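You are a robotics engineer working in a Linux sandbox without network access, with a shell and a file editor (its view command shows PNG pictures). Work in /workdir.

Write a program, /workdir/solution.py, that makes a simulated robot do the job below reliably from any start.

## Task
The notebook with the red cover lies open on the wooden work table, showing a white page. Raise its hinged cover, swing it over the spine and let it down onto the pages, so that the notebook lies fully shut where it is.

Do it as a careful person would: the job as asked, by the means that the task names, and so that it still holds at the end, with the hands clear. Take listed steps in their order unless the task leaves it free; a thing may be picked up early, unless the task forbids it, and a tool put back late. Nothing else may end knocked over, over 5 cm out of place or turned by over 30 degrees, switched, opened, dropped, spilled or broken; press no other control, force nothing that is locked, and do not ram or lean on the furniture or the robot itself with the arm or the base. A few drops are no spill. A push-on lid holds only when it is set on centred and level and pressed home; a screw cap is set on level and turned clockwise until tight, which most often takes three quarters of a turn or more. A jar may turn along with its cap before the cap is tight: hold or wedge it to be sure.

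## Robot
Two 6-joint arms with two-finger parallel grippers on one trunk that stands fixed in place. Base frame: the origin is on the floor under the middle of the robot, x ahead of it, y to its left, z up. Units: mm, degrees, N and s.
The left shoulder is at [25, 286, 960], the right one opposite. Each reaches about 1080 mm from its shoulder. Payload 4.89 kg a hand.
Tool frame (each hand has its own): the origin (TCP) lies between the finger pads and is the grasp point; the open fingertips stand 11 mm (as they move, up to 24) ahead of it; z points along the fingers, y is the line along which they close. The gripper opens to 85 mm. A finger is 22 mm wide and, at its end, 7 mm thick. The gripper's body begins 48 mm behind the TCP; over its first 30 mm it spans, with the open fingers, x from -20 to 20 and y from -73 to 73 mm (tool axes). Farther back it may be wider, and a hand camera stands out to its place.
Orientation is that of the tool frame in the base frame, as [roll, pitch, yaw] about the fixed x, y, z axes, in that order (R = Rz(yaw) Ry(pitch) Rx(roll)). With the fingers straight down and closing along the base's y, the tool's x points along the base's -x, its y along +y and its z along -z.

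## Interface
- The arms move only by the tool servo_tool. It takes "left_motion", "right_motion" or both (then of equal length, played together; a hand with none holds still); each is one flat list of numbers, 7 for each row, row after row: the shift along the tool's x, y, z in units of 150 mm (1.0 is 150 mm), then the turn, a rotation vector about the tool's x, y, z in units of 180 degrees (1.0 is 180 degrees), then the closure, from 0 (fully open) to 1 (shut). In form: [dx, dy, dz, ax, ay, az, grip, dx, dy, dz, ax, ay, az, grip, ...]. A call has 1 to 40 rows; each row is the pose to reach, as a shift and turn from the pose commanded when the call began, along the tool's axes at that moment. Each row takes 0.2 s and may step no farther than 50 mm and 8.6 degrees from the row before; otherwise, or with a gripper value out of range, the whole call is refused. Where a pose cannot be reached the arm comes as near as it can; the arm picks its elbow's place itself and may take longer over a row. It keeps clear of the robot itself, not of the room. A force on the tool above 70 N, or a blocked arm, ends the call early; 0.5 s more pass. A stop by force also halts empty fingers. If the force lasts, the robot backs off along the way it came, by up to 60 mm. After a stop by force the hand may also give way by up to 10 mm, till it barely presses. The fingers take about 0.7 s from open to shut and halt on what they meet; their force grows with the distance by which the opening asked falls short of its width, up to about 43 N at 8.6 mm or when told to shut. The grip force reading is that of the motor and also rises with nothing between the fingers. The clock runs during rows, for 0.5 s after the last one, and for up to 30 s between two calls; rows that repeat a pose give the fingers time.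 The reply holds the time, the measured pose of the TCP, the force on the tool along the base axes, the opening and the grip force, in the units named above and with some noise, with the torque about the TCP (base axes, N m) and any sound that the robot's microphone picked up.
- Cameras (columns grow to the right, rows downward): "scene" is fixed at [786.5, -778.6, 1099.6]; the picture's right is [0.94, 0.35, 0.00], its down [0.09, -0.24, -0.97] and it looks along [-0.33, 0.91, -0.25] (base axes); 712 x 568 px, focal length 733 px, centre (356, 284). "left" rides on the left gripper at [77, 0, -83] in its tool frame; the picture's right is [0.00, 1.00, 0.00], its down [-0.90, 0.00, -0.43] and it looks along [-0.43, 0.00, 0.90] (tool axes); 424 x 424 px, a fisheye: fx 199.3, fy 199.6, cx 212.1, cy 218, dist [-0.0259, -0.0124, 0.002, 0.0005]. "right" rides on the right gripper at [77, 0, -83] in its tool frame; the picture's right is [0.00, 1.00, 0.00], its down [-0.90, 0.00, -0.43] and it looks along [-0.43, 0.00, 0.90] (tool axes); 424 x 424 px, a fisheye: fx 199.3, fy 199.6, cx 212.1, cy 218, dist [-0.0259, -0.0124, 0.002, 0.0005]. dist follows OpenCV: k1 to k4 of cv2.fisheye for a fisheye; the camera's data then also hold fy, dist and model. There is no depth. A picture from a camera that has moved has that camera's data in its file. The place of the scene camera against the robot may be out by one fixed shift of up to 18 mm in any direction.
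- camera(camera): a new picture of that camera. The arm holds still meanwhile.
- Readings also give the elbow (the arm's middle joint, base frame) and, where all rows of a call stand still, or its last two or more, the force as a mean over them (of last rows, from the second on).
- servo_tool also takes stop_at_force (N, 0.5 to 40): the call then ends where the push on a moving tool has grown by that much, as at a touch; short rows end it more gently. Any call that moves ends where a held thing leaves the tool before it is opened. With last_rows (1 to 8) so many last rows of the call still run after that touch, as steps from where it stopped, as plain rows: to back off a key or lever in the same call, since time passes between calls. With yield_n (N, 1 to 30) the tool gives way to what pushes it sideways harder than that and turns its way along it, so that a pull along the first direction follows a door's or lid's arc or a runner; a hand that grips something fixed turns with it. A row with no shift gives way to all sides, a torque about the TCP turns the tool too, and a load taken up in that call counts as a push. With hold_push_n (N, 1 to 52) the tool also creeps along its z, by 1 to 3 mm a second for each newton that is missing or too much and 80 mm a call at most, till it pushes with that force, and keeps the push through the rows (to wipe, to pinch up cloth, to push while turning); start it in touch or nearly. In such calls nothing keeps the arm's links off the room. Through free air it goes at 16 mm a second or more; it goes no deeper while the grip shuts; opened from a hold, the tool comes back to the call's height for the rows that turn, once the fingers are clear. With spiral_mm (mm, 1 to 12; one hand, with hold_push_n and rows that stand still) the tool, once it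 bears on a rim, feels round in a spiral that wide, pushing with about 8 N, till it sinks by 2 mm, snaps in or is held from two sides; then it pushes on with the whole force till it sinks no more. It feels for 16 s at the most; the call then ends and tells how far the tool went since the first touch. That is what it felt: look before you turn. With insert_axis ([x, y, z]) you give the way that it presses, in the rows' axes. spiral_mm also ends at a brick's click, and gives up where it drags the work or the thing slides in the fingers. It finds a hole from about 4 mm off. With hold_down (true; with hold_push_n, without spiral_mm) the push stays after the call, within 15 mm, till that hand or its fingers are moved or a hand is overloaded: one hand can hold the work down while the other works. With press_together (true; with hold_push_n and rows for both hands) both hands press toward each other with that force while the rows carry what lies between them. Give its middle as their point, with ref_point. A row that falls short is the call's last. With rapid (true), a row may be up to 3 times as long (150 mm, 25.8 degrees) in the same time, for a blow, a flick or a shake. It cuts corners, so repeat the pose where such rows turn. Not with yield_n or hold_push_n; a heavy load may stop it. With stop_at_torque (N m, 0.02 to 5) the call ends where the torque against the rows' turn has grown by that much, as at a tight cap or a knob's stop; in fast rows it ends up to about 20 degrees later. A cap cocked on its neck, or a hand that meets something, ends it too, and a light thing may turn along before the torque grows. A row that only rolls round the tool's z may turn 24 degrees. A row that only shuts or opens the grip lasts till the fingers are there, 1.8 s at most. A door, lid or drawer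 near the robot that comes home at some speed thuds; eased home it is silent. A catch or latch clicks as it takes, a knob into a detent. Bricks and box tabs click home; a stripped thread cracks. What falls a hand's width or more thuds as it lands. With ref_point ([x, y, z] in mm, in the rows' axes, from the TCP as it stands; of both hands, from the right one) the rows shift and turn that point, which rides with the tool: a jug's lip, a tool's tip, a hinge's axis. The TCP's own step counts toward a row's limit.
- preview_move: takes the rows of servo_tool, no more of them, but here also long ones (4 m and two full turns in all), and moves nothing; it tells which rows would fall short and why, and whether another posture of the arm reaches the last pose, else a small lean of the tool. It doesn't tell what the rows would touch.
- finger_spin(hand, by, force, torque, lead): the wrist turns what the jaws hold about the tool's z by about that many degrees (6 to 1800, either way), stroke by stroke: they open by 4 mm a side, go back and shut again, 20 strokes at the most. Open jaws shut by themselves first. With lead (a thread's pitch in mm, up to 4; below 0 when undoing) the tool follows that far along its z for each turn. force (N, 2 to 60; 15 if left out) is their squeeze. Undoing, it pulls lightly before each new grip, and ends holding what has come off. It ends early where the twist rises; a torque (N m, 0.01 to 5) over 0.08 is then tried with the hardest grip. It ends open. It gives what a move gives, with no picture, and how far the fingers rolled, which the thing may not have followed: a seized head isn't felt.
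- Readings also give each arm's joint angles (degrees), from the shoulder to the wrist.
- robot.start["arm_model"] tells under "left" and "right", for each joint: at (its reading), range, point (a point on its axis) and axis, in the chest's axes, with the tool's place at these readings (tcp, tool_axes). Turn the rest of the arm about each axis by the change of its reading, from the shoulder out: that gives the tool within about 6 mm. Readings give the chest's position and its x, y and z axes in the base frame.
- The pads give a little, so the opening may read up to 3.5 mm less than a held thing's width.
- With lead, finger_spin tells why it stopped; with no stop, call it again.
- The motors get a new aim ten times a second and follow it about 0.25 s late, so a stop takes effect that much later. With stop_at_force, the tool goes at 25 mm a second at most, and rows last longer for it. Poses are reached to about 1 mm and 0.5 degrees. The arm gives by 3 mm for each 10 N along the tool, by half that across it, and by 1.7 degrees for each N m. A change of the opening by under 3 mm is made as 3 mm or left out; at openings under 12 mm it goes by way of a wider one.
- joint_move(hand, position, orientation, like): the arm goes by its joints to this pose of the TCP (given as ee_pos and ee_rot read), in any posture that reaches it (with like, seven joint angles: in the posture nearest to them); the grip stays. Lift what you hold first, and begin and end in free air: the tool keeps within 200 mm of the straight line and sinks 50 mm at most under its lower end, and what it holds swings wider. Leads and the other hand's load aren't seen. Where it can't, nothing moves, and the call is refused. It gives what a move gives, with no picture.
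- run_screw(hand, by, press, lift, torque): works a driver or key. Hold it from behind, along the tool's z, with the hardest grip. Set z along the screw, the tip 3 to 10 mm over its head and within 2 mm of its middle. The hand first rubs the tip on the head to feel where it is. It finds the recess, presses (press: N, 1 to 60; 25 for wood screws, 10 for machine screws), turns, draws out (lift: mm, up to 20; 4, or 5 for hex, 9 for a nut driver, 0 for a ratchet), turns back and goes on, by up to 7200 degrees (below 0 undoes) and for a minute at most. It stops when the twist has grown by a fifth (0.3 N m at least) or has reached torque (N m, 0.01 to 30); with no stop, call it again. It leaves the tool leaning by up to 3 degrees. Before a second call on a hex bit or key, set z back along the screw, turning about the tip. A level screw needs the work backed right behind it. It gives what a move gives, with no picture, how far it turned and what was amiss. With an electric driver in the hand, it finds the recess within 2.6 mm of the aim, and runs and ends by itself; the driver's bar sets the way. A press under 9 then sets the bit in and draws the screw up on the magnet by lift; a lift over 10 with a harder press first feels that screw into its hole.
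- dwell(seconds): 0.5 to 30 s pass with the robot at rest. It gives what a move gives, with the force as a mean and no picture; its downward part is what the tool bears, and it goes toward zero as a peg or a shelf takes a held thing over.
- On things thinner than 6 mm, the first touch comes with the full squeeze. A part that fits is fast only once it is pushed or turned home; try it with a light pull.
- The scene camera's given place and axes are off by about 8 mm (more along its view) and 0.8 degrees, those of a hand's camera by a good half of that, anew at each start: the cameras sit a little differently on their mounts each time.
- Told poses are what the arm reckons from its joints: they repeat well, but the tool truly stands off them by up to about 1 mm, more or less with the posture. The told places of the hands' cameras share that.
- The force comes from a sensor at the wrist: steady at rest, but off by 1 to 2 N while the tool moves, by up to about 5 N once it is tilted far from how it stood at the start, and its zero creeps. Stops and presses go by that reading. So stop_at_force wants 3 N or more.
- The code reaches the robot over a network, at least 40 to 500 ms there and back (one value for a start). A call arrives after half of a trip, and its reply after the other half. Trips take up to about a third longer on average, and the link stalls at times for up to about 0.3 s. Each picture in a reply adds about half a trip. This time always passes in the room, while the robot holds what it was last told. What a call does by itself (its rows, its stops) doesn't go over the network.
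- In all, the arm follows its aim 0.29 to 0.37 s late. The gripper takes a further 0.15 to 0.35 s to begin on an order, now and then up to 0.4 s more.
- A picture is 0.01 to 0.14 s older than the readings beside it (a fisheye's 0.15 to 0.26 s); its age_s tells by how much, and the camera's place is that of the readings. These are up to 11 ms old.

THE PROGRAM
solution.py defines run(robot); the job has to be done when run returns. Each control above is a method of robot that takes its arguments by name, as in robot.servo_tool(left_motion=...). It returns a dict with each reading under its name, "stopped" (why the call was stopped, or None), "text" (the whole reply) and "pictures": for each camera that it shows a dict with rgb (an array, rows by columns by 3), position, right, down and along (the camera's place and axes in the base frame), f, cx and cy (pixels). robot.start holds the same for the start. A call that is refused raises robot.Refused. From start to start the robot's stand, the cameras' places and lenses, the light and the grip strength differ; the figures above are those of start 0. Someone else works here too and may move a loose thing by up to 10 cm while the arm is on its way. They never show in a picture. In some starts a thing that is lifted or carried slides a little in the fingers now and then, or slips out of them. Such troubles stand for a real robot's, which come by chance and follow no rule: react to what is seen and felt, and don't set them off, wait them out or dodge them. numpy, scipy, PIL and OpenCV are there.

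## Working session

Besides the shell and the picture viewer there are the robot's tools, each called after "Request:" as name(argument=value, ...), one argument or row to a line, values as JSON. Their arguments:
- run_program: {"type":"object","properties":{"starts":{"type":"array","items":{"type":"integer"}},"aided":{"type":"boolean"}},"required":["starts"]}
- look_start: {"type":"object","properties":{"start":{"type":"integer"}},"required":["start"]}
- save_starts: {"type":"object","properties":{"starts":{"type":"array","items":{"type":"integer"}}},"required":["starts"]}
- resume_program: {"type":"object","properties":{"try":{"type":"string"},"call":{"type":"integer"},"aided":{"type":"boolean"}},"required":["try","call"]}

Start 0 reads:
t: 0.0
left_ee_pos: [538.1, 157.4, 1080.2]
left_ee_rot: [-180.0, 0.0, 180.0]
left_wrist_force: [0.0, 0.0, 0.0]
left_ft_torque: [0.0, 0.0, 0.0]
left_gripper_width: 85.1
left_gripper_force: 0.1
left_joint angles: [14.6, 5.6, 0.0, 93.4, 99.0, 90.0, 14.6]
left_elbow: [98.0, 403.0, 1383.2]
right_ee_pos: [658.6, -342.4, 1107.0]
right_ee_rot: [180.0, -0.1, 180.0]
right_wrist_force: [0.0, 0.0, 0.0]
right_ft_torque: [0.0, 0.0, 0.0]
right_gripper_width: 85.1
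right_gripper_force: 0.0
right_joint angles: [-5.4, 13.3, 0.0, 80.3, 93.5, 90.1, -5.4]
right_elbow: [158.0, -422.0, 1373.7]
chest position: [0.0, -0.2, 960.2]
chest axes: [[1.0, -0.0002, 0.0], [0.0002, 1.0, 0.0], [0.0, 0.0, 1.0]]
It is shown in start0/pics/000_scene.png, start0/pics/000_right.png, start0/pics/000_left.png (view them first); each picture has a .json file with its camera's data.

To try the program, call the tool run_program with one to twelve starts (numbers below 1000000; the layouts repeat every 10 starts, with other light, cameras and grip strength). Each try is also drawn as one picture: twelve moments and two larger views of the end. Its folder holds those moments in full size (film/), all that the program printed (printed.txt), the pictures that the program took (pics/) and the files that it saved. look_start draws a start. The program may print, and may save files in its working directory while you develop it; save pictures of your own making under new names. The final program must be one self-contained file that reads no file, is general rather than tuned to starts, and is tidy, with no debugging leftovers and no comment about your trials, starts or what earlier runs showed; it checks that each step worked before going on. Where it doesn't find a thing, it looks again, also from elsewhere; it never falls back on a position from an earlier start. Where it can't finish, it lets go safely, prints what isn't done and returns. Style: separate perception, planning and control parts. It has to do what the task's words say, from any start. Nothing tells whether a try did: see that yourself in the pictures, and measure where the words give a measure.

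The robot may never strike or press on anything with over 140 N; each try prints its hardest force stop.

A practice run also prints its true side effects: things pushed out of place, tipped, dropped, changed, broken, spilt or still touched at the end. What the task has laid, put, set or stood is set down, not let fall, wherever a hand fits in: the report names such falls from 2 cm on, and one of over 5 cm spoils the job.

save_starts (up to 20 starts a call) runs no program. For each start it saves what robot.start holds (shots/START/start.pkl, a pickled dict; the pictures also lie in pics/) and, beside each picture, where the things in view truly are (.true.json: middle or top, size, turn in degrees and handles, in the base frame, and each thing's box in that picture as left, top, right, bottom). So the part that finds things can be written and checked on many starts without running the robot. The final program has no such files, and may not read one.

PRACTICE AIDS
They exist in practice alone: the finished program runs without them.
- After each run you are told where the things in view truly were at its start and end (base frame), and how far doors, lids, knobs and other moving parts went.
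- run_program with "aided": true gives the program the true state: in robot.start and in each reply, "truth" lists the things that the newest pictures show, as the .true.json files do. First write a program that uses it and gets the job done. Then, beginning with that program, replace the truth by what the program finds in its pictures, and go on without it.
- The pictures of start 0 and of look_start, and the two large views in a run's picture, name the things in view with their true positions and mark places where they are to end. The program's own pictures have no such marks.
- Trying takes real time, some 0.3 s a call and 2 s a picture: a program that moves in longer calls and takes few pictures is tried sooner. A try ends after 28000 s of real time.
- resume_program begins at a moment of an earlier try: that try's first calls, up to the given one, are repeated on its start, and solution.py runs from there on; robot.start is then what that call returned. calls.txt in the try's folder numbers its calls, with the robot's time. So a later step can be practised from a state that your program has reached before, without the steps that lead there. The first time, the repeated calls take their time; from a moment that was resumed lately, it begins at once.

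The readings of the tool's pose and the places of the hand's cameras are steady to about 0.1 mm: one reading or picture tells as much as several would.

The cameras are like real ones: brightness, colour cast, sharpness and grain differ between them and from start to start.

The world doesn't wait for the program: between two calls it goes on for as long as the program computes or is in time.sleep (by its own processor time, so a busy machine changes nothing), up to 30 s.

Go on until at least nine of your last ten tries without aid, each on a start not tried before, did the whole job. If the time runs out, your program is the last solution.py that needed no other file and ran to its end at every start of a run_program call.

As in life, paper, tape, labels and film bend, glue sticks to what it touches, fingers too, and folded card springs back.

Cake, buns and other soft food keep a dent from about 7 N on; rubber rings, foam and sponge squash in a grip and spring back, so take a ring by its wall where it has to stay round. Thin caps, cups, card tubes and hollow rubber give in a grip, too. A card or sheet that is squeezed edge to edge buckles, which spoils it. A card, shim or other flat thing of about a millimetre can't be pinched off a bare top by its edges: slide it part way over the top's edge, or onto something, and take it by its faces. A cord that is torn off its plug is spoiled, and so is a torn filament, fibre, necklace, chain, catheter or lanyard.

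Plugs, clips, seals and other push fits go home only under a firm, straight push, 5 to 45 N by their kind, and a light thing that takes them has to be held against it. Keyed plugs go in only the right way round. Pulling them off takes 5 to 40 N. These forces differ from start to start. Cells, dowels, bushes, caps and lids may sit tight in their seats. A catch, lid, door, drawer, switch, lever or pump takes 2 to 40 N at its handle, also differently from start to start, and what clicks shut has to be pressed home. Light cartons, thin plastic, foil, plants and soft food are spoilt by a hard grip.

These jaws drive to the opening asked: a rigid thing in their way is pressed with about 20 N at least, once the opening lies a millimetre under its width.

```bash
cd /workdir; ls -laR . | head -50; cat start0/pics/*.json
```

```text
.:
total 16
drwxr-xr-x  4 agent agent 4096 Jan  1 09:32 .
drwxr-xr-x 22 root  root  4096 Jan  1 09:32 ..
drwxr-xr-x  2 agent agent 4096 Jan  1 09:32 pics
drwxr-xr-x  3 agent agent 4096 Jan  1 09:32 start0

./pics:
total 8
drwxr-xr-x 2 agent agent 4096 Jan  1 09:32 .
drwxr-xr-x 4 agent agent 4096 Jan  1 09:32 ..

./start0:
total 12
drwxr-xr-x 3 agent agent 4096 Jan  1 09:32 .
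drwxr-xr-x 4 agent agent 4096 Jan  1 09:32 ..
drwxr-xr-x 2 agent agent 4096 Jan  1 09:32 pics

./start0/pics:
total 904
drwxr-xr-x 2 agent agent   4096 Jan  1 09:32 .
drwxr-xr-x 3 agent agent   4096 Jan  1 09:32 ..
-rw-r--r-- 1 agent agent    271 Jan  1  1970 000_left.json
-rw-r--r-- 1 agent agent 217408 Jan  1  1970 000_left.png
-rw-r--r-- 1 agent agent    272 Jan  1  1970 000_right.json
-rw-r--r-- 1 agent agent 220741 Jan  1  1970 000_right.png
-rw-r--r-- 1 agent agent    196 Jan  1  1970 000_scene.json
-rw-r--r-- 1 agent agent 462823 Jan  1  1970 000_scene.png
{"position": [461.1, 157.1, 1162.5], "right": [-0.0008, 1.0, -0.0007], "down": [0.9027, 0.0009, 0.4303], "along": [0.4303, -0.0002, -0.9027], "f": 199.3, "cx": 212.1, "cy": 218.0, "fy": 199.6, "dist": [-0.0259, -0.0124, 0.002, 0.0005], "model": "fisheye", "age_s": 0.226}{"position": [581.9, -343.2, 1190.1], "right": [0.0005, 1.0, -0.0008], "down": [0.9033, -0.0001, 0.4291], "along": [0.4291, -0.0009, -0.9033], "f": 199.3, "cx": 212.1, "cy": 218.0, "fy": 199.6, "dist": [-0.0259, -0.0124, 0.002, 0.0005], "model": "fisheye", "age_s": 0.221}{"position": [786.5, -778.6, 1099.6], "right": [0.9385, 0.3452, 0.0], "down": [0.0865, -0.2352, -0.9681], "along": [-0.3341, 0.9086, -0.2506], "f": 732.9, "cx": 356.0, "cy": 284.0, "age_s": 0.048}
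```

View /workdir/start0/pics/000_scene.png

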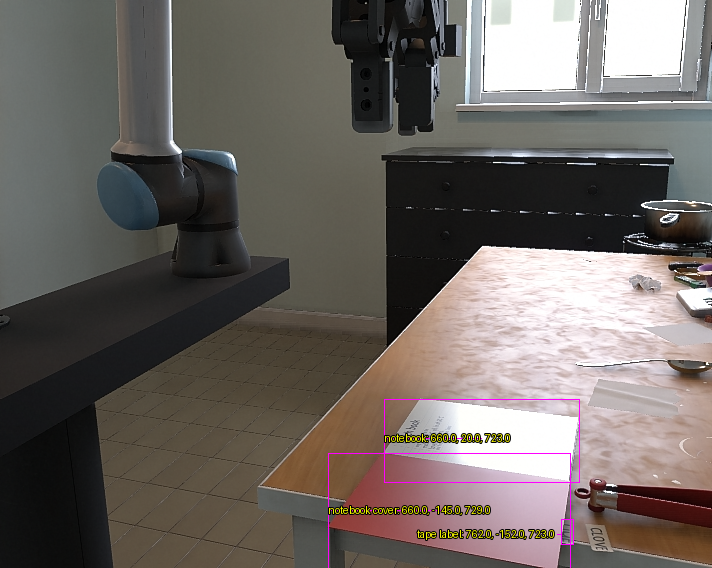

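View /workdir/start0/pics/000_right.png

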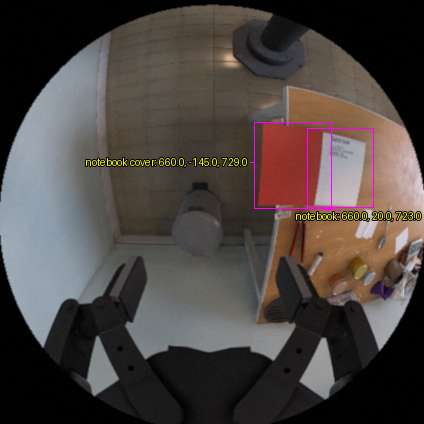

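View /workdir/start0/pics/000_left.png

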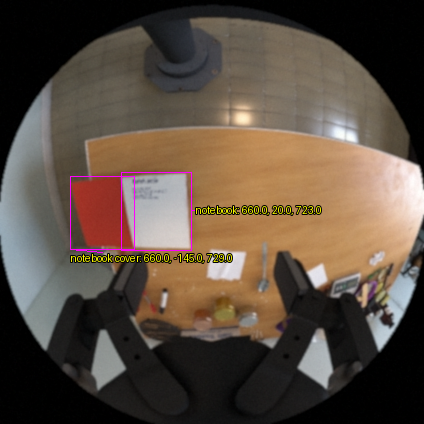

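Request:
save_starts(
  starts=[0,1,2,3,4,5,6,7,8,9,10,11,12,13,14,15,16,17,18,19],
)

```text
shots/0: start.pkl, pics/000_scene.true.json, pics/000_right.true.json, pics/000_left.true.json
shots/1: start.pkl, pics/000_scene.true.json, pics/000_right.true.json, pics/000_left.true.json
shots/2: start.pkl, pics/000_scene.true.json, pics/000_right.true.json, pics/000_left.true.json
shots/3: start.pkl, pics/000_scene.true.json, pics/000_right.true.json, pics/000_left.true.json
shots/4: start.pkl, pics/000_scene.true.json, pics/000_right.true.json, pics/000_left.true.json
shots/5: start.pkl, pics/000_scene.true.json, pics/000_right.true.json, pics/000_left.true.json
shots/6: start.pkl, pics/000_scene.true.json, pics/000_right.true.json, pics/000_left.true.json
shots/7: start.pkl, pics/000_scene.true.json, pics/000_right.true.json, pics/000_left.true.json
shots/8: start.pkl, pics/000_scene.true.json, pics/000_right.true.json, pics/000_left.true.json
shots/9: start.pkl, pics/000_scene.true.json, pics/000_right.true.json, pics/000_left.true.json
shots/10: start.pkl, pics/000_scene.true.json, pics/000_right.true.json, pics/000_left.true.json
shots/11: start.pkl, pics/000_scene.true.json, pics/000_right.true.json, pics/000_left.true.json
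shots/12: start.pkl, pics/000_scene.true.json, pics/000_right.true.json, pics/000_left.true.json
shots/13: start.pkl, pics/000_scene.true.json, pics/000_right.true.json, pics/000_left.true.json
shots/14: start.pkl, pics/000_scene.true.json, pics/000_right.true.json, pics/000_left.true.json
shots/15: start.pkl, pics/000_scene.true.json, pics/000_right.true.json, pics/000_left.true.json
shots/16: start.pkl, pics/000_scene.true.json, pics/000_right.true.json, pics/000_left.true.json
shots/17: start.pkl, pics/000_scene.true.json, pics/000_right.true.json, pics/000_left.true.json
shots/18: start.pkl, pics/000_scene.true.json, pics/000_right.true.json, pics/000_left.true.json
shots/19: start.pkl, pics/000_scene.true.json, pics/000_right.true.json, pics/000_left.true.json
```

```bash
cd /workdir; ls shots/0 shots/0/pics; cat shots/0/pics/*.true.json; python3 -c "
import pickle,pprint
s=pickle.load(open('shots/0/start.pkl','rb'))
for k,v in s.items():
    if k=='pictures':
        for c,p in v.items(): print(c,{a:(b if a!='rgb' else b.shape) for a,b in p.items()})
    else: print(k,repr(v))
"; python3 --version; nproc; pip list 2>/dev/null
```

```text
shots/0:
pics
start.pkl

shots/0/pics:
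000_left.json
000_left.png
000_left.true.json
000_right.json
000_right.png
000_right.true.json
000_scene.json
000_scene.png
000_scene.true.json
{"time_s": 0.0, "things": [{"name": "notebook cover", "centre": [660.0, -145.0, 729.0], "handles": [[660.0, -228.0, 732.0]], "moves": "turns", "axis": [1.0, 0.0, 0.0], "pivot": [660.0, -63.0, 726.0], "now": 178.0, "shut_open": [0.0, 178.0], "box": [70, 176, 134, 249]}, {"name": "notebook", "centre": [660.0, 20.0, 723.0], "size": [165.0, 205.0, 6.0], "yaw": 90.0, "tilt": 0, "foot_top_z": [720.0, 725.0], "box": [121, 172, 191, 250]}, {"name": "tape label", "centre": [762.0, -152.0, 723.0], "size": [48.0, 18.0, 5.0], "yaw": -86.0, "tilt": 0, "foot_top_z": [720.0, 726.0]}]}{"time_s": 0.0, "things": [{"name": "notebook cover", "centre": [660.0, -145.0, 729.0], "handles": [[660.0, -228.0, 732.0]], "moves": "turns", "axis": [1.0, 0.0, 0.0], "pivot": [660.0, -63.0, 726.0], "now": 178.0, "shut_open": [0.0, 178.0], "box": [254, 122, 331, 208]}, {"name": "notebook", "centre": [660.0, 20.0, 723.0], "size": [165.0, 205.0, 6.0], "yaw": 90.0, "tilt": 0, "foot_top_z": [720.0, 725.0], "box": [307, 128, 373, 207]}, {"name": "tape label", "centre": [762.0, -152.0, 723.0], "size": [48.0, 18.0, 5.0], "yaw": -86.0, "tilt": 0, "foot_top_z": [720.0, 726.0]}]}{"time_s": 0.0, "things": [{"name": "notebook cover", "centre": [660.0, -145.0, 729.0], "handles": [[660.0, -228.0, 732.0]], "moves": "turns", "axis": [1.0, 0.0, 0.0], "pivot": [660.0, -63.0, 726.0], "now": 178.0, "shut_open": [0.0, 178.0], "box": [328, 453, 570, 568]}, {"name": "notebook", "centre": [660.0, 20.0, 723.0], "size": [165.0, 205.0, 6.0], "yaw": 90.0, "tilt": 0, "foot_top_z": [720.0, 725.0], "box": [384, 399, 579, 482]}, {"name": "tape label", "centre": [762.0, -152.0, 723.0], "size": [48.0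, 18.0, 5.0], "yaw": -86.0, "tilt": 0, "foot_top_z": [720.0, 726.0], "box": [561, 519, 573, 544]}]}stopped None
text 't: 0.0\nleft_ee_pos: [538.1, 157.4, 1080.2]\nleft_ee_rot: [-180.0, 0.0, 180.0]\nleft_wrist_force: [0.0, 0.0, 0.0]\nleft_ft_torque: [0.0, 0.0, 0.0]\nleft_gripper_width: 85.1\nleft_gripper_force: 0.1\nleft_joint angles: [14.6, 5.6, 0.0, 93.4, 99.0, 90.0, 14.6]\nleft_elbow: [98.0, 403.0, 1383.2]\nright_ee_pos: [658.6, -342.4, 1107.0]\nright_ee_rot: [180.0, -0.1, 180.0]\nright_wrist_force: [0.0, 0.0, 0.0]\nright_ft_torque: [0.0, 0.0, 0.0]\nright_gripper_width: 85.1\nright_gripper_force: 0.0\nright_joint angles: [-5.4, 13.3, 0.0, 80.3, 93.5, 90.1, -5.4]\nright_elbow: [158.0, -422.0, 1373.7]\nchest position: [0.0, -0.2, 960.2]\nchest axes: [[1.0, -0.0002, 0.0], [0.0002, 1.0, 0.0], [0.0, 0.0, 1.0]]'
t 0.0
left_ee_pos [538.1, 157.4, 1080.2]
left_ee_rot [-180.0, 0.0, 180.0]
left_wrist_force [0.0, 0.0, 0.0]
left_ft_torque [0.0, 0.0, 0.0]
left_gripper_width 85.1
left_gripper_force 0.1
left_joint angles [14.6, 5.6, 0.0, 93.4, 99.0, 90.0, 14.6]
left_elbow [98.0, 403.0, 1383.2]
right_ee_pos [658.6, -342.4, 1107.0]
right_ee_rot [180.0, -0.1, 180.0]
right_wrist_force [0.0, 0.0, 0.0]
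right_ft_torque [0.0, 0.0, 0.0]
right_gripper_width 85.1
right_gripper_force 0.0
right_joint angles [-5.4, 13.3, 0.0, 80.3, 93.5, 90.1, -5.4]
right_elbow [158.0, -422.0, 1373.7]
chest position [0.0, -0.2, 960.2]
chest axes [[1.0, -0.0002, 0.0], [0.0002, 1.0, 0.0], [0.0, 0.0, 1.0]]
scene {'position': array([ 786.5, -778.6, 1099.6]), 'right': array([0.9385, 0.3452, 0.    ]), 'down': array([ 0.0865, -0.2352, -0.9681]), 'along': array([-0.3341,  0.9086, -0.2506]), 'f': 732.9, 'cx': 356.0, 'cy': 284.0, 'age_s': 0.048, 'rgb': (568, 712, 3)}
right {'position': array([ 581.9, -343.2, 1190.1]), 'right': array([ 5.e-04,  1.e+00, -8.e-04]), 'down': array([ 9.033e-01, -1.000e-04,  4.291e-01]), 'along': array([ 4.291e-01, -9.000e-04, -9.033e-01]), 'f': 199.3, 'cx': 212.1, 'cy': 218.0, 'fy': 199.6, 'dist': array([-0.0259, -0.0124,  0.002 ,  0.0005]), 'model': 'fisheye', 'age_s': 0.221, 'rgb': (424, 424, 3)}
left {'position': array([ 461.1,  157.1, 1162.5]), 'right': array([-8.e-04,  1.e+00, -7.e-04]), 'down': array([9.027e-01, 9.000e-04, 4.303e-01]), 'along': array([ 4.303e-01, -2.000e-04, -9.027e-01]), 'f': 199.3, 'cx': 212.1, 'cy': 218.0, 'fy': 199.6, 'dist': array([-0.0259, -0.0124,  0.002 ,  0.0005]), 'model': 'fisheye', 'age_s': 0.226, 'rgb': (424, 424, 3)}
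arm_model {'left': {'at': [14.55, 5.6, 0.0, 93.37, 99.01, 89.97, 14.59], 'range': [[-170.0, 170.0], [-95.0, 112.0], [0.0, 0.0], [2.0, 164.0], [-66.0, 273.0], [-170.0, 170.0], [-175.0, 175.0]], 'point': [[60.0, 420.0, 0.0], [25.3, 286.4, 0.0], [25.3, 286.4, 0.0], [98.4, 402.8, 423.0], [473.2, 305.5, 361.8], [441.3, 182.6, 361.8], [538.1, 157.4, 261.9]], 'axis': [[0.0, 0.0, -1.0], [0.2513, 0.9679, 0.0], [0.0, 0.0, 0.0], [0.2513, 0.9679, 0.0], [-0.2513, -0.9679, 0.0], [0.9679, -0.2513, 0.0006], [-0.0004, 0.0007, 1.0]], 'slides': [False, False, False, False, False, False, False], 'tcp': [538.2, 157.3, 119.8], 'tool_axes': [[-1.0, -0.0006, -0.0004], [-0.0006, 1.0, -0.0007], [0.0004, -0.0007, -1.0]]}, 'right': {'at': [-5.41, 13.28, 0.0, 80.31, 93.54, 90.05, -5.37], 'range': [[-170.0, 170.0], [-95.0, 112.0], [0.0, 0.0], [2.0, 164.0], [-66.0, 273.0], [-170.0, 170.0], [-175.0, 175.0]], 'point': [[60.0, -420.0, 0.0], [73.0, -282.6, 0.0], [73.0, -282.6, 0.0], [157.8, -422.2, 413.6], [547.3, -459.1, 389.1], [559.3, -332.7, 389.1], [658.8, -342.2, 289.0]], 'axis': [[0.0, 0.0, 1.0], [0.0943, 0.9955, 0.0], [0.0, 0.0, 0.0], [0.0943, 0.9955, 0.0], [-0.0943, -0.9955, 0.0], [-0.9955, 0.0943, 0.0009], [-0.0009, -0.0008, -1.0]], 'slides': [False, False, False, False, False, False, False], 'tcp': [658.6, -342.3, 147.0], 'tool_axes': [[-1.0, 0.0006, 0.0009], [0.0006, 1.0, -0.0008], [-0.0009, -0.0008, -1.0]]}}
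Python 3.13.15
2
```

```bash
cd /workdir; mkdir -p dev; cat > dev/mont.py <<'E'
import pickle,numpy as np,cv2,sys,json
def mont(ids,out):
    rows=[]
    for i in ids:
        s=pickle.load(open(f'shots/{i}/start.pkl','rb'))
        P=s['pictures']
        ims=[cv2.resize(np.ascontiguousarray(P[c]['rgb']),None,fx=424/P[c]['rgb'].shape[0],fy=424/P[c]['rgb'].shape[0],interpolation=cv2.INTER_AREA) for c in ('scene','left','right')]
        r=np.hstack(ims); cv2.putText(r,str(i),(5,25),0,1,(255,255,0),2)
        rows.append(r)
    w=max(r.shape[1] for r in rows)
    rows=[np.pad(r,((0,0),(0,w-r.shape[1]),(0,0))) for r in rows]
    cv2.imwrite(out,np.vstack(rows)[:,:,::-1])
mont([1,2,3],'dev/m1.png');mont([4,5,6],'dev/m2.png');mont([7,8,9],'dev/m3.png');mont([10,11,12],'dev/m4.png')
for i in range(20):
    s=pickle.load(open(f'shots/{i}/start.pkl','rb'))
    print(i,s['left_ee_pos'],s['right_ee_pos'],s['chest position'])
    seen={}
    for c in ('scene','left','right'):
        t=json.load(open(f'shots/{i}/pics/000_{c}.true.json'))
        print('  ',c,json.dumps(t)[:700] if c=='scene' else '')
E
python3 dev/mont.py
```

```text
0 [538.1, 157.4, 1080.2] [658.6, -342.4, 1107.0] [0.0, -0.2, 960.2]
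   scene {"time_s": 0.0, "things": [{"name": "notebook cover", "centre": [660.0, -145.0, 729.0], "handles": [[660.0, -228.0, 732.0]], "moves": "turns", "axis": [1.0, 0.0, 0.0], "pivot": [660.0, -63.0, 726.0], "now": 178.0, "shut_open": [0.0, 178.0], "box": [328, 453, 570, 568]}, {"name": "notebook", "centre": [660.0, 20.0, 723.0], "size": [165.0, 205.0, 6.0], "yaw": 90.0, "tilt": 0, "foot_top_z": [720.0, 725.0], "box": [384, 399, 579, 482]}, {"name": "tape label", "centre": [762.0, -152.0, 723.0], "size": [48.0, 18.0, 5.0], "yaw": -86.0, "tilt": 0, "foot_top_z": [720.0, 726.0], "box": [561, 519, 573, 544]}]}
   left 
   right 
1 [643.0, 217.8, 1055.8] [622.9, -339.3, 1031.7] [0.0, 0.1, 960.1]
   scene {"time_s": 0.0, "things": [{"name": "notebook cover", "centre": [710.0, -145.0, 729.0], "handles": [[710.0, -228.0, 732.0]], "moves": "turns", "axis": [1.0, 0.0, 0.0], "pivot": [710.0, -63.0, 726.0], "now": 178.0, "shut_open": [0.0, 178.0], "box": [247, 359, 406, 421]}, {"name": "notebook", "centre": [710.0, 20.0, 723.0], "size": [165.0, 205.0, 6.0], "yaw": 90.0, "tilt": 0, "foot_top_z": [720.0, 725.0], "box": [187, 400, 370, 479]}, {"name": "fresh tissue", "centre": [879.0, 200.0, 721.0], "corners": [[932.0, 244.0, 720.0], [831.0, 255.0, 721.0], [820.0, 156.0, 720.0], [923.0, 145.0, 720.0]], "top_z": 723.0, "own_corners": [[831.0, 255.0, 721.0], [820.0, 156.0, 720.0], [923.0, 145.0, 720.0],
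   left 
   right 
2 [535.8, 163.1, 1035.7] [525.6, -192.7, 1121.5] [0.0, -0.1, 960.0]
   scene {"time_s": 0.0, "things": [{"name": "notebook cover", "centre": [710.0, -95.0, 729.0], "handles": [[710.0, -178.0, 732.0]], "moves": "turns", "axis": [1.0, 0.0, 0.0], "pivot": [710.0, -13.0, 726.0], "now": 178.0, "shut_open": [0.0, 178.0], "box": [258, 454, 542, 568]}, {"name": "notebook", "centre": [710.0, 70.0, 723.0], "size": [165.0, 205.0, 6.0], "yaw": 90.0, "tilt": 0, "foot_top_z": [720.0, 725.0], "box": [379, 414, 617, 532]}]}
   left 
   right 
3 [538.9, 154.3, 1122.3] [508.7, -234.9, 1072.0] [0.1, 0.1, 960.2]
   scene {"time_s": 0.0, "things": [{"name": "notebook cover", "centre": [660.0, -145.0, 729.0], "handles": [[660.0, -228.0, 732.0]], "moves": "turns", "axis": [1.0, 0.0, 0.0], "pivot": [660.0, -63.0, 726.0], "now": 178.0, "shut_open": [0.0, 178.0], "box": [237, 404, 455, 504]}, {"name": "notebook", "centre": [660.0, 20.0, 723.0], "size": [165.0, 205.0, 6.0], "yaw": 90.0, "tilt": 0, "foot_top_z": [720.0, 725.0], "box": [118, 449, 368, 568]}]}
   left 
   right 
4 [532.6, 175.1, 1083.3] [549.0, -259.1, 1023.3] [-0.0, -0.0, 960.1]
   scene {"time_s": 0.0, "things": [{"name": "notebook cover", "centre": [710.0, -145.0, 729.0], "handles": [[710.0, -228.0, 732.0]], "moves": "turns", "axis": [1.0, 0.0, 0.0], "pivot": [710.0, -63.0, 726.0], "now": 178.0, "shut_open": [0.0, 178.0], "box": [30, 466, 308, 568]}, {"name": "tape label", "centre": [812.0, -152.0, 723.0], "size": [48.0, 18.0, 5.0], "yaw": -86.0, "tilt": 0, "foot_top_z": [720.0, 726.0], "box": [57, 561, 82, 568]}, {"name": "notebook", "centre": [710.0, 20.0, 723.0], "size": [165.0, 205.0, 6.0], "yaw": 90.0, "tilt": 0, "foot_top_z": [720.0, 725.0], "box": [213, 508, 454, 568]}, {"name": "tape label", "centre": [844.0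, -152.0, 722.0], "size": [48.0, 18.0, 4.0], "yaw": -79.0,
   left 
   right 
5 [550.5, 253.9, 1116.6] [520.7, -207.9, 1106.2] [0.1, 0.0, 960.1]
   scene {"time_s": 0.0, "things": [{"name": "notebook cover", "centre": [710.0, -95.0, 729.0], "handles": [[710.0, -178.0, 732.0]], "moves": "turns", "axis": [1.0, 0.0, 0.0], "pivot": [710.0, -13.0, 726.0], "now": 178.0, "shut_open": [0.0, 178.0], "box": [282, 436, 548, 568]}]}
   left 
   right 
6 [541.8, 144.9, 1081.7] [564.0, -324.5, 1097.4] [0.0, 0.1, 959.9]
   scene {"time_s": 0.0, "things": [{"name": "notebook cover", "centre": [660.0, -145.0, 729.0], "handles": [[660.0, -228.0, 732.0]], "moves": "turns", "axis": [1.0, 0.0, 0.0], "pivot": [660.0, -63.0, 726.0], "now": 178.0, "shut_open": [0.0, 178.0], "box": [250, 440, 502, 568]}, {"name": "notebook", "centre": [660.0, 20.0, 723.0], "size": [165.0, 205.0, 6.0], "yaw": 90.0, "tilt": 0, "foot_top_z": [720.0, 725.0], "box": [387, 405, 630, 561]}]}
   left 
   right 
7 [546.3, 124.9, 1083.3] [507.9, -237.6, 1022.9] [0.1, 0.0, 960.1]
   scene {"time_s": 0.0, "things": [{"name": "notebook cover", "centre": [710.0, -145.0, 729.0], "handles": [[710.0, -227.0, 732.0]], "moves": "turns", "axis": [1.0, 0.0, 0.0], "pivot": [710.0, -63.0, 726.0], "now": 178.0, "shut_open": [0.0, 178.0], "box": [205, 456, 468, 568]}, {"name": "notebook", "centre": [710.0, 20.0, 723.0], "size": [165.0, 205.0, 6.0], "yaw": 90.0, "tilt": 0, "foot_top_z": [720.0, 725.0], "box": [352, 426, 601, 564]}]}
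   left 
   right 
8 [532.6, 174.1, 1106.2] [628.3, -300.9, 1029.0] [-0.1, 0.0, 960.1]
   scene {"time_s": 0.0, "things": [{"name": "notebook cover", "centre": [710.0, -95.0, 729.0], "handles": [[710.0, -178.0, 732.0]], "moves": "turns", "axis": [1.0, 0.0, 0.0], "pivot": [710.0, -13.0, 726.0], "now": 178.0, "shut_open": [0.0, 178.0], "box": [321, 421, 551, 557]}, {"name": "tape label", "centre": [844.0, -102.0, 722.0], "size": [48.0, 18.0, 4.0], "yaw": -79.0, "tilt": 0, "foot_top_z": [720.0, 725.0], "box": [487, 432, 529, 447]}, {"name": "notebook", "centre": [710.0, 70.0, 723.0], "size": [165.0, 205.0, 6.0], "yaw": 90.0, "tilt": 0, "foot_top_z": [720.0, 725.0], "box": [223, 381, 432, 497]}]}
   left 
   right 
9 [582.4, 232.9, 1035.1] [677.3, -377.5, 1090.8] [0.1, -0.1, 960.0]
   scene {"time_s": 0.0, "things": [{"name": "notebook cover", "centre": [710.0, -145.0, 729.0], "handles": [[710.0, -228.0, 732.0]], "moves": "turns", "axis": [1.0, 0.0, 0.0], "pivot": [710.0, -63.0, 726.0], "now": 178.0, "shut_open": [0.0, 178.0], "box": [95, 374, 323, 507]}, {"name": "notebook", "centre": [710.0, 20.0, 723.0], "size": [165.0, 205.0, 6.0], "yaw": 90.0, "tilt": 0, "foot_top_z": [720.0, 725.0], "box": [137, 444, 408, 568]}, {"name": "fresh tissue", "centre": [879.0, 200.0, 721.0], "corners": [[932.0, 244.0, 720.0], [831.0, 255.0, 721.0], [820.0, 156.0, 720.0], [923.0, 145.0, 720.0]], "top_z": 723.0, "own_corners": [[831.0, 255.0, 721.0], [820.0, 156.0, 720.0], [923.0, 145.0, 720.0], 
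   left 
   right 
10 [583.8, 156.7, 1090.8] [603.2, -255.6, 1072.9] [0.1, -0.1, 960.0]
   scene {"time_s": 0.0, "things": [{"name": "notebook cover", "centre": [660.0, -145.0, 729.0], "handles": [[660.0, -228.0, 732.0]], "moves": "turns", "axis": [1.0, 0.0, 0.0], "pivot": [660.0, -63.0, 726.0], "now": 178.0, "shut_open": [0.0, 178.0], "box": [372, 456, 618, 568]}, {"name": "notebook", "centre": [660.0, 20.0, 723.0], "size": [165.0, 205.0, 6.0], "yaw": 90.0, "tilt": 0, "foot_top_z": [720.0, 725.0], "box": [255, 421, 479, 532]}, {"name": "tape label", "centre": [794.0, -152.0, 722.0], "size": [48.0, 18.0, 4.0], "yaw": -79.0, "tilt": 0, "foot_top_z": [720.0, 725.0], "box": [541, 466, 587, 479]}, {"name": "fresh tissue", "centre": [829.0, 200.0, 721.0], "corners": [[882.0, 244.0, 720.0], [
   left 
   right 
11 [617.7, 171.6, 1045.3] [597.5, -362.6, 1099.0] [0.0, 0.1, 959.9]
   scene {"time_s": 0.0, "things": [{"name": "notebook cover", "centre": [710.0, -145.0, 729.0], "handles": [[710.0, -228.0, 732.0]], "moves": "turns", "axis": [1.0, 0.0, 0.0], "pivot": [710.0, -63.0, 726.0], "now": 178.0, "shut_open": [0.0, 178.0], "box": [74, 409, 336, 566]}, {"name": "notebook", "centre": [710.0, 20.0, 723.0], "size": [165.0, 205.0, 6.0], "yaw": 90.0, "tilt": 0, "foot_top_z": [720.0, 725.0], "box": [182, 461, 473, 568]}, {"name": "fresh tissue", "centre": [879.0, 200.0, 721.0], "corners": [[932.0, 244.0, 720.0], [831.0, 255.0, 721.0], [820.0, 156.0, 720.0], [923.0, 145.0, 720.0]], "top_z": 723.0, "own_corners": [[831.0, 255.0, 721.0], [820.0, 156.0, 720.0], [923.0, 145.0, 720.0], 
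   left 
   right 
12 [686.7, 333.1, 1036.7] [492.6, -268.4, 1095.6] [0.0, 0.0, 960.1]
   scene {"time_s": 0.0, "things": [{"name": "notebook cover", "centre": [710.0, -95.0, 729.0], "handles": [[710.0, -178.0, 732.0]], "moves": "turns", "axis": [1.0, 0.0, 0.0], "pivot": [710.0, -13.0, 726.0], "now": 178.0, "shut_open": [0.0, 178.0], "box": [363, 416, 598, 560]}, {"name": "fresh tissue", "centre": [879.0, 250.0, 721.0], "corners": [[932.0, 294.0, 720.0], [831.0, 305.0, 721.0], [820.0, 206.0, 720.0], [923.0, 195.0, 720.0]], "top_z": 723.0, "own_corners": [[831.0, 305.0, 721.0], [820.0, 206.0, 720.0], [923.0, 195.0, 720.0], [932.0, 294.0, 720.0]], "lies_open": 1.0, "box": [311, 321, 405, 362]}, {"name": "spoon", "centre": [890.0, 365.0, 729.0], "size": [189.0, 39.0, 18.0], "yaw": 6.0, "t
   left 
   right 
13 [548.2, 118.5, 1130.0] [564.3, -362.7, 1022.7] [0.0, 0.2, 960.0]
   scene {"time_s": 0.0, "things": [{"name": "notebook cover", "centre": [660.0, -145.0, 729.0], "handles": [[660.0, -227.0, 732.0]], "moves": "turns", "axis": [1.0, 0.0, 0.0], "pivot": [660.0, -63.0, 726.0], "now": 178.0, "shut_open": [0.0, 178.0], "box": [329, 447, 575, 551]}, {"name": "notebook", "centre": [660.0, 20.0, 723.0], "size": [165.0, 205.0, 6.0], "yaw": 90.0, "tilt": 0, "foot_top_z": [720.0, 725.0], "box": [234, 417, 450, 505]}, {"name": "tape label", "centre": [794.0, -152.0, 722.0], "size": [48.0, 18.0, 4.0], "yaw": -79.0, "tilt": 0, "foot_top_z": [720.0, 725.0], "box": [508, 458, 552, 470]}]}
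   left 
   right 
14 [575.3, 216.7, 1038.3] [652.3, -272.0, 1099.2] [-0.3, 0.0, 960.0]
   scene {"time_s": 0.0, "things": [{"name": "notebook cover", "centre": [710.0, -145.0, 729.0], "handles": [[710.0, -228.0, 732.0]], "moves": "turns", "axis": [1.0, 0.0, 0.0], "pivot": [710.0, -63.0, 726.0], "now": 178.0, "shut_open": [0.0, 178.0], "box": [337, 426, 602, 568]}, {"name": "notebook", "centre": [710.0, 20.0, 723.0], "size": [165.0, 205.0, 6.0], "yaw": 90.0, "tilt": 0, "foot_top_z": [720.0, 725.0], "box": [255, 373, 480, 499]}, {"name": "fresh tissue", "centre": [879.0, 200.0, 721.0], "corners": [[932.0, 244.0, 720.0], [831.0, 255.0, 721.0], [820.0, 156.0, 720.0], [923.0, 145.0, 720.0]], "top_z": 723.0, "own_corners": [[831.0, 255.0, 721.0], [820.0, 156.0, 720.0], [923.0, 145.0, 720.0],
   left 
   right 
15 [599.2, 246.5, 1084.7] [641.6, -348.6, 1084.3] [-0.1, 0.0, 959.9]
   scene {"time_s": 0.0, "things": [{"name": "notebook cover", "centre": [710.0, -95.0, 729.0], "handles": [[710.0, -177.0, 732.0]], "moves": "turns", "axis": [1.0, 0.0, 0.0], "pivot": [710.0, -13.0, 726.0], "now": 178.0, "shut_open": [0.0, 178.0], "box": [255, 428, 481, 530]}, {"name": "notebook", "centre": [710.0, 70.0, 723.0], "size": [165.0, 205.0, 6.0], "yaw": 90.0, "tilt": 0, "foot_top_z": [720.0, 725.0], "box": [124, 466, 374, 568]}]}
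   left 
   right 
16 [651.2, 179.8, 1041.7] [517.7, -327.7, 1115.9] [0.0, -0.2, 960.0]
   scene {"time_s": 0.0, "things": [{"name": "notebook cover", "centre": [660.0, -145.0, 729.0], "handles": [[660.0, -227.0, 732.0]], "moves": "turns", "axis": [1.0, 0.0, 0.0], "pivot": [660.0, -63.0, 726.0], "now": 178.0, "shut_open": [0.0, 178.0], "box": [290, 425, 548, 568]}, {"name": "notebook", "centre": [660.0, 20.0, 723.0], "size": [165.0, 205.0, 6.0], "yaw": 90.0, "tilt": 0, "foot_top_z": [720.0, 725.0], "box": [388, 369, 607, 504]}, {"name": "fresh tissue", "centre": [829.0, 200.0, 721.0], "corners": [[882.0, 245.0, 720.0], [781.0, 255.0, 721.0], [770.0, 156.0, 720.0], [873.0, 145.0, 720.0]], "top_z": 723.0, "own_corners": [[781.0, 255.0, 721.0], [770.0, 156.0, 720.0], [873.0, 145.0, 720.0],
   left 
   right 
17 [539.1, 153.5, 1062.0] [648.4, -364.1, 1059.0] [-0.1, -0.1, 960.0]
   scene {"time_s": 0.0, "things": [{"name": "notebook cover", "centre": [710.0, -145.0, 729.0], "handles": [[710.0, -228.0, 732.0]], "moves": "turns", "axis": [1.0, 0.0, 0.0], "pivot": [710.0, -63.0, 726.0], "now": 178.0, "shut_open": [0.0, 178.0], "box": [316, 436, 561, 544]}, {"name": "notebook", "centre": [710.0, 20.0, 723.0], "size": [165.0, 205.0, 6.0], "yaw": 90.0, "tilt": 0, "foot_top_z": [720.0, 725.0], "box": [221, 404, 438, 496]}, {"name": "tape label", "centre": [844.0, -152.0, 722.0], "size": [48.0, 18.0, 4.0], "yaw": -79.0, "tilt": 0, "foot_top_z": [720.0, 725.0], "box": [495, 447, 538, 459]}]}
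   left 
   right 
18 [654.9, 315.8, 1065.3] [521.0, -206.1, 1122.7] [-0.1, -0.1, 959.8]
   scene {"time_s": 0.0, "things": [{"name": "notebook cover", "centre": [710.0, -95.0, 729.0], "handles": [[710.0, -178.0, 732.0]], "moves": "turns", "axis": [1.0, 0.0, 0.0], "pivot": [710.0, -13.0, 726.0], "now": 178.0, "shut_open": [0.0, 178.0], "box": [200, 409, 399, 482]}, {"name": "fresh tissue", "centre": [879.0, 250.0, 721.0], "corners": [[932.0, 294.0, 720.0], [831.0, 305.0, 721.0], [820.0, 206.0, 720.0], [923.0, 195.0, 720.0]], "top_z": 723.0, "own_corners": [[831.0, 305.0, 721.0], [820.0, 206.0, 720.0], [923.0, 195.0, 720.0], [932.0, 294.0, 720.0]], "lies_open": 1.0, "box": [0, 545, 87, 568]}, {"name": "notebook", "centre": [710.0, 70.0, 723.0], "size": [165.0, 205.0, 6.0], "yaw": 90.0, "t
   left 
   right 
19 [524.4, 198.5, 1102.9] [595.2, -362.4, 1097.7] [0.2, -0.0, 960.1]
   scene {"time_s": 0.0, "things": [{"name": "notebook cover", "centre": [710.0, -145.0, 729.0], "handles": [[710.0, -228.0, 732.0]], "moves": "turns", "axis": [1.0, 0.0, 0.0], "pivot": [710.0, -63.0, 726.0], "now": 178.0, "shut_open": [0.0, 178.0], "box": [41, 417, 307, 568]}]}
   left 
   right 
```

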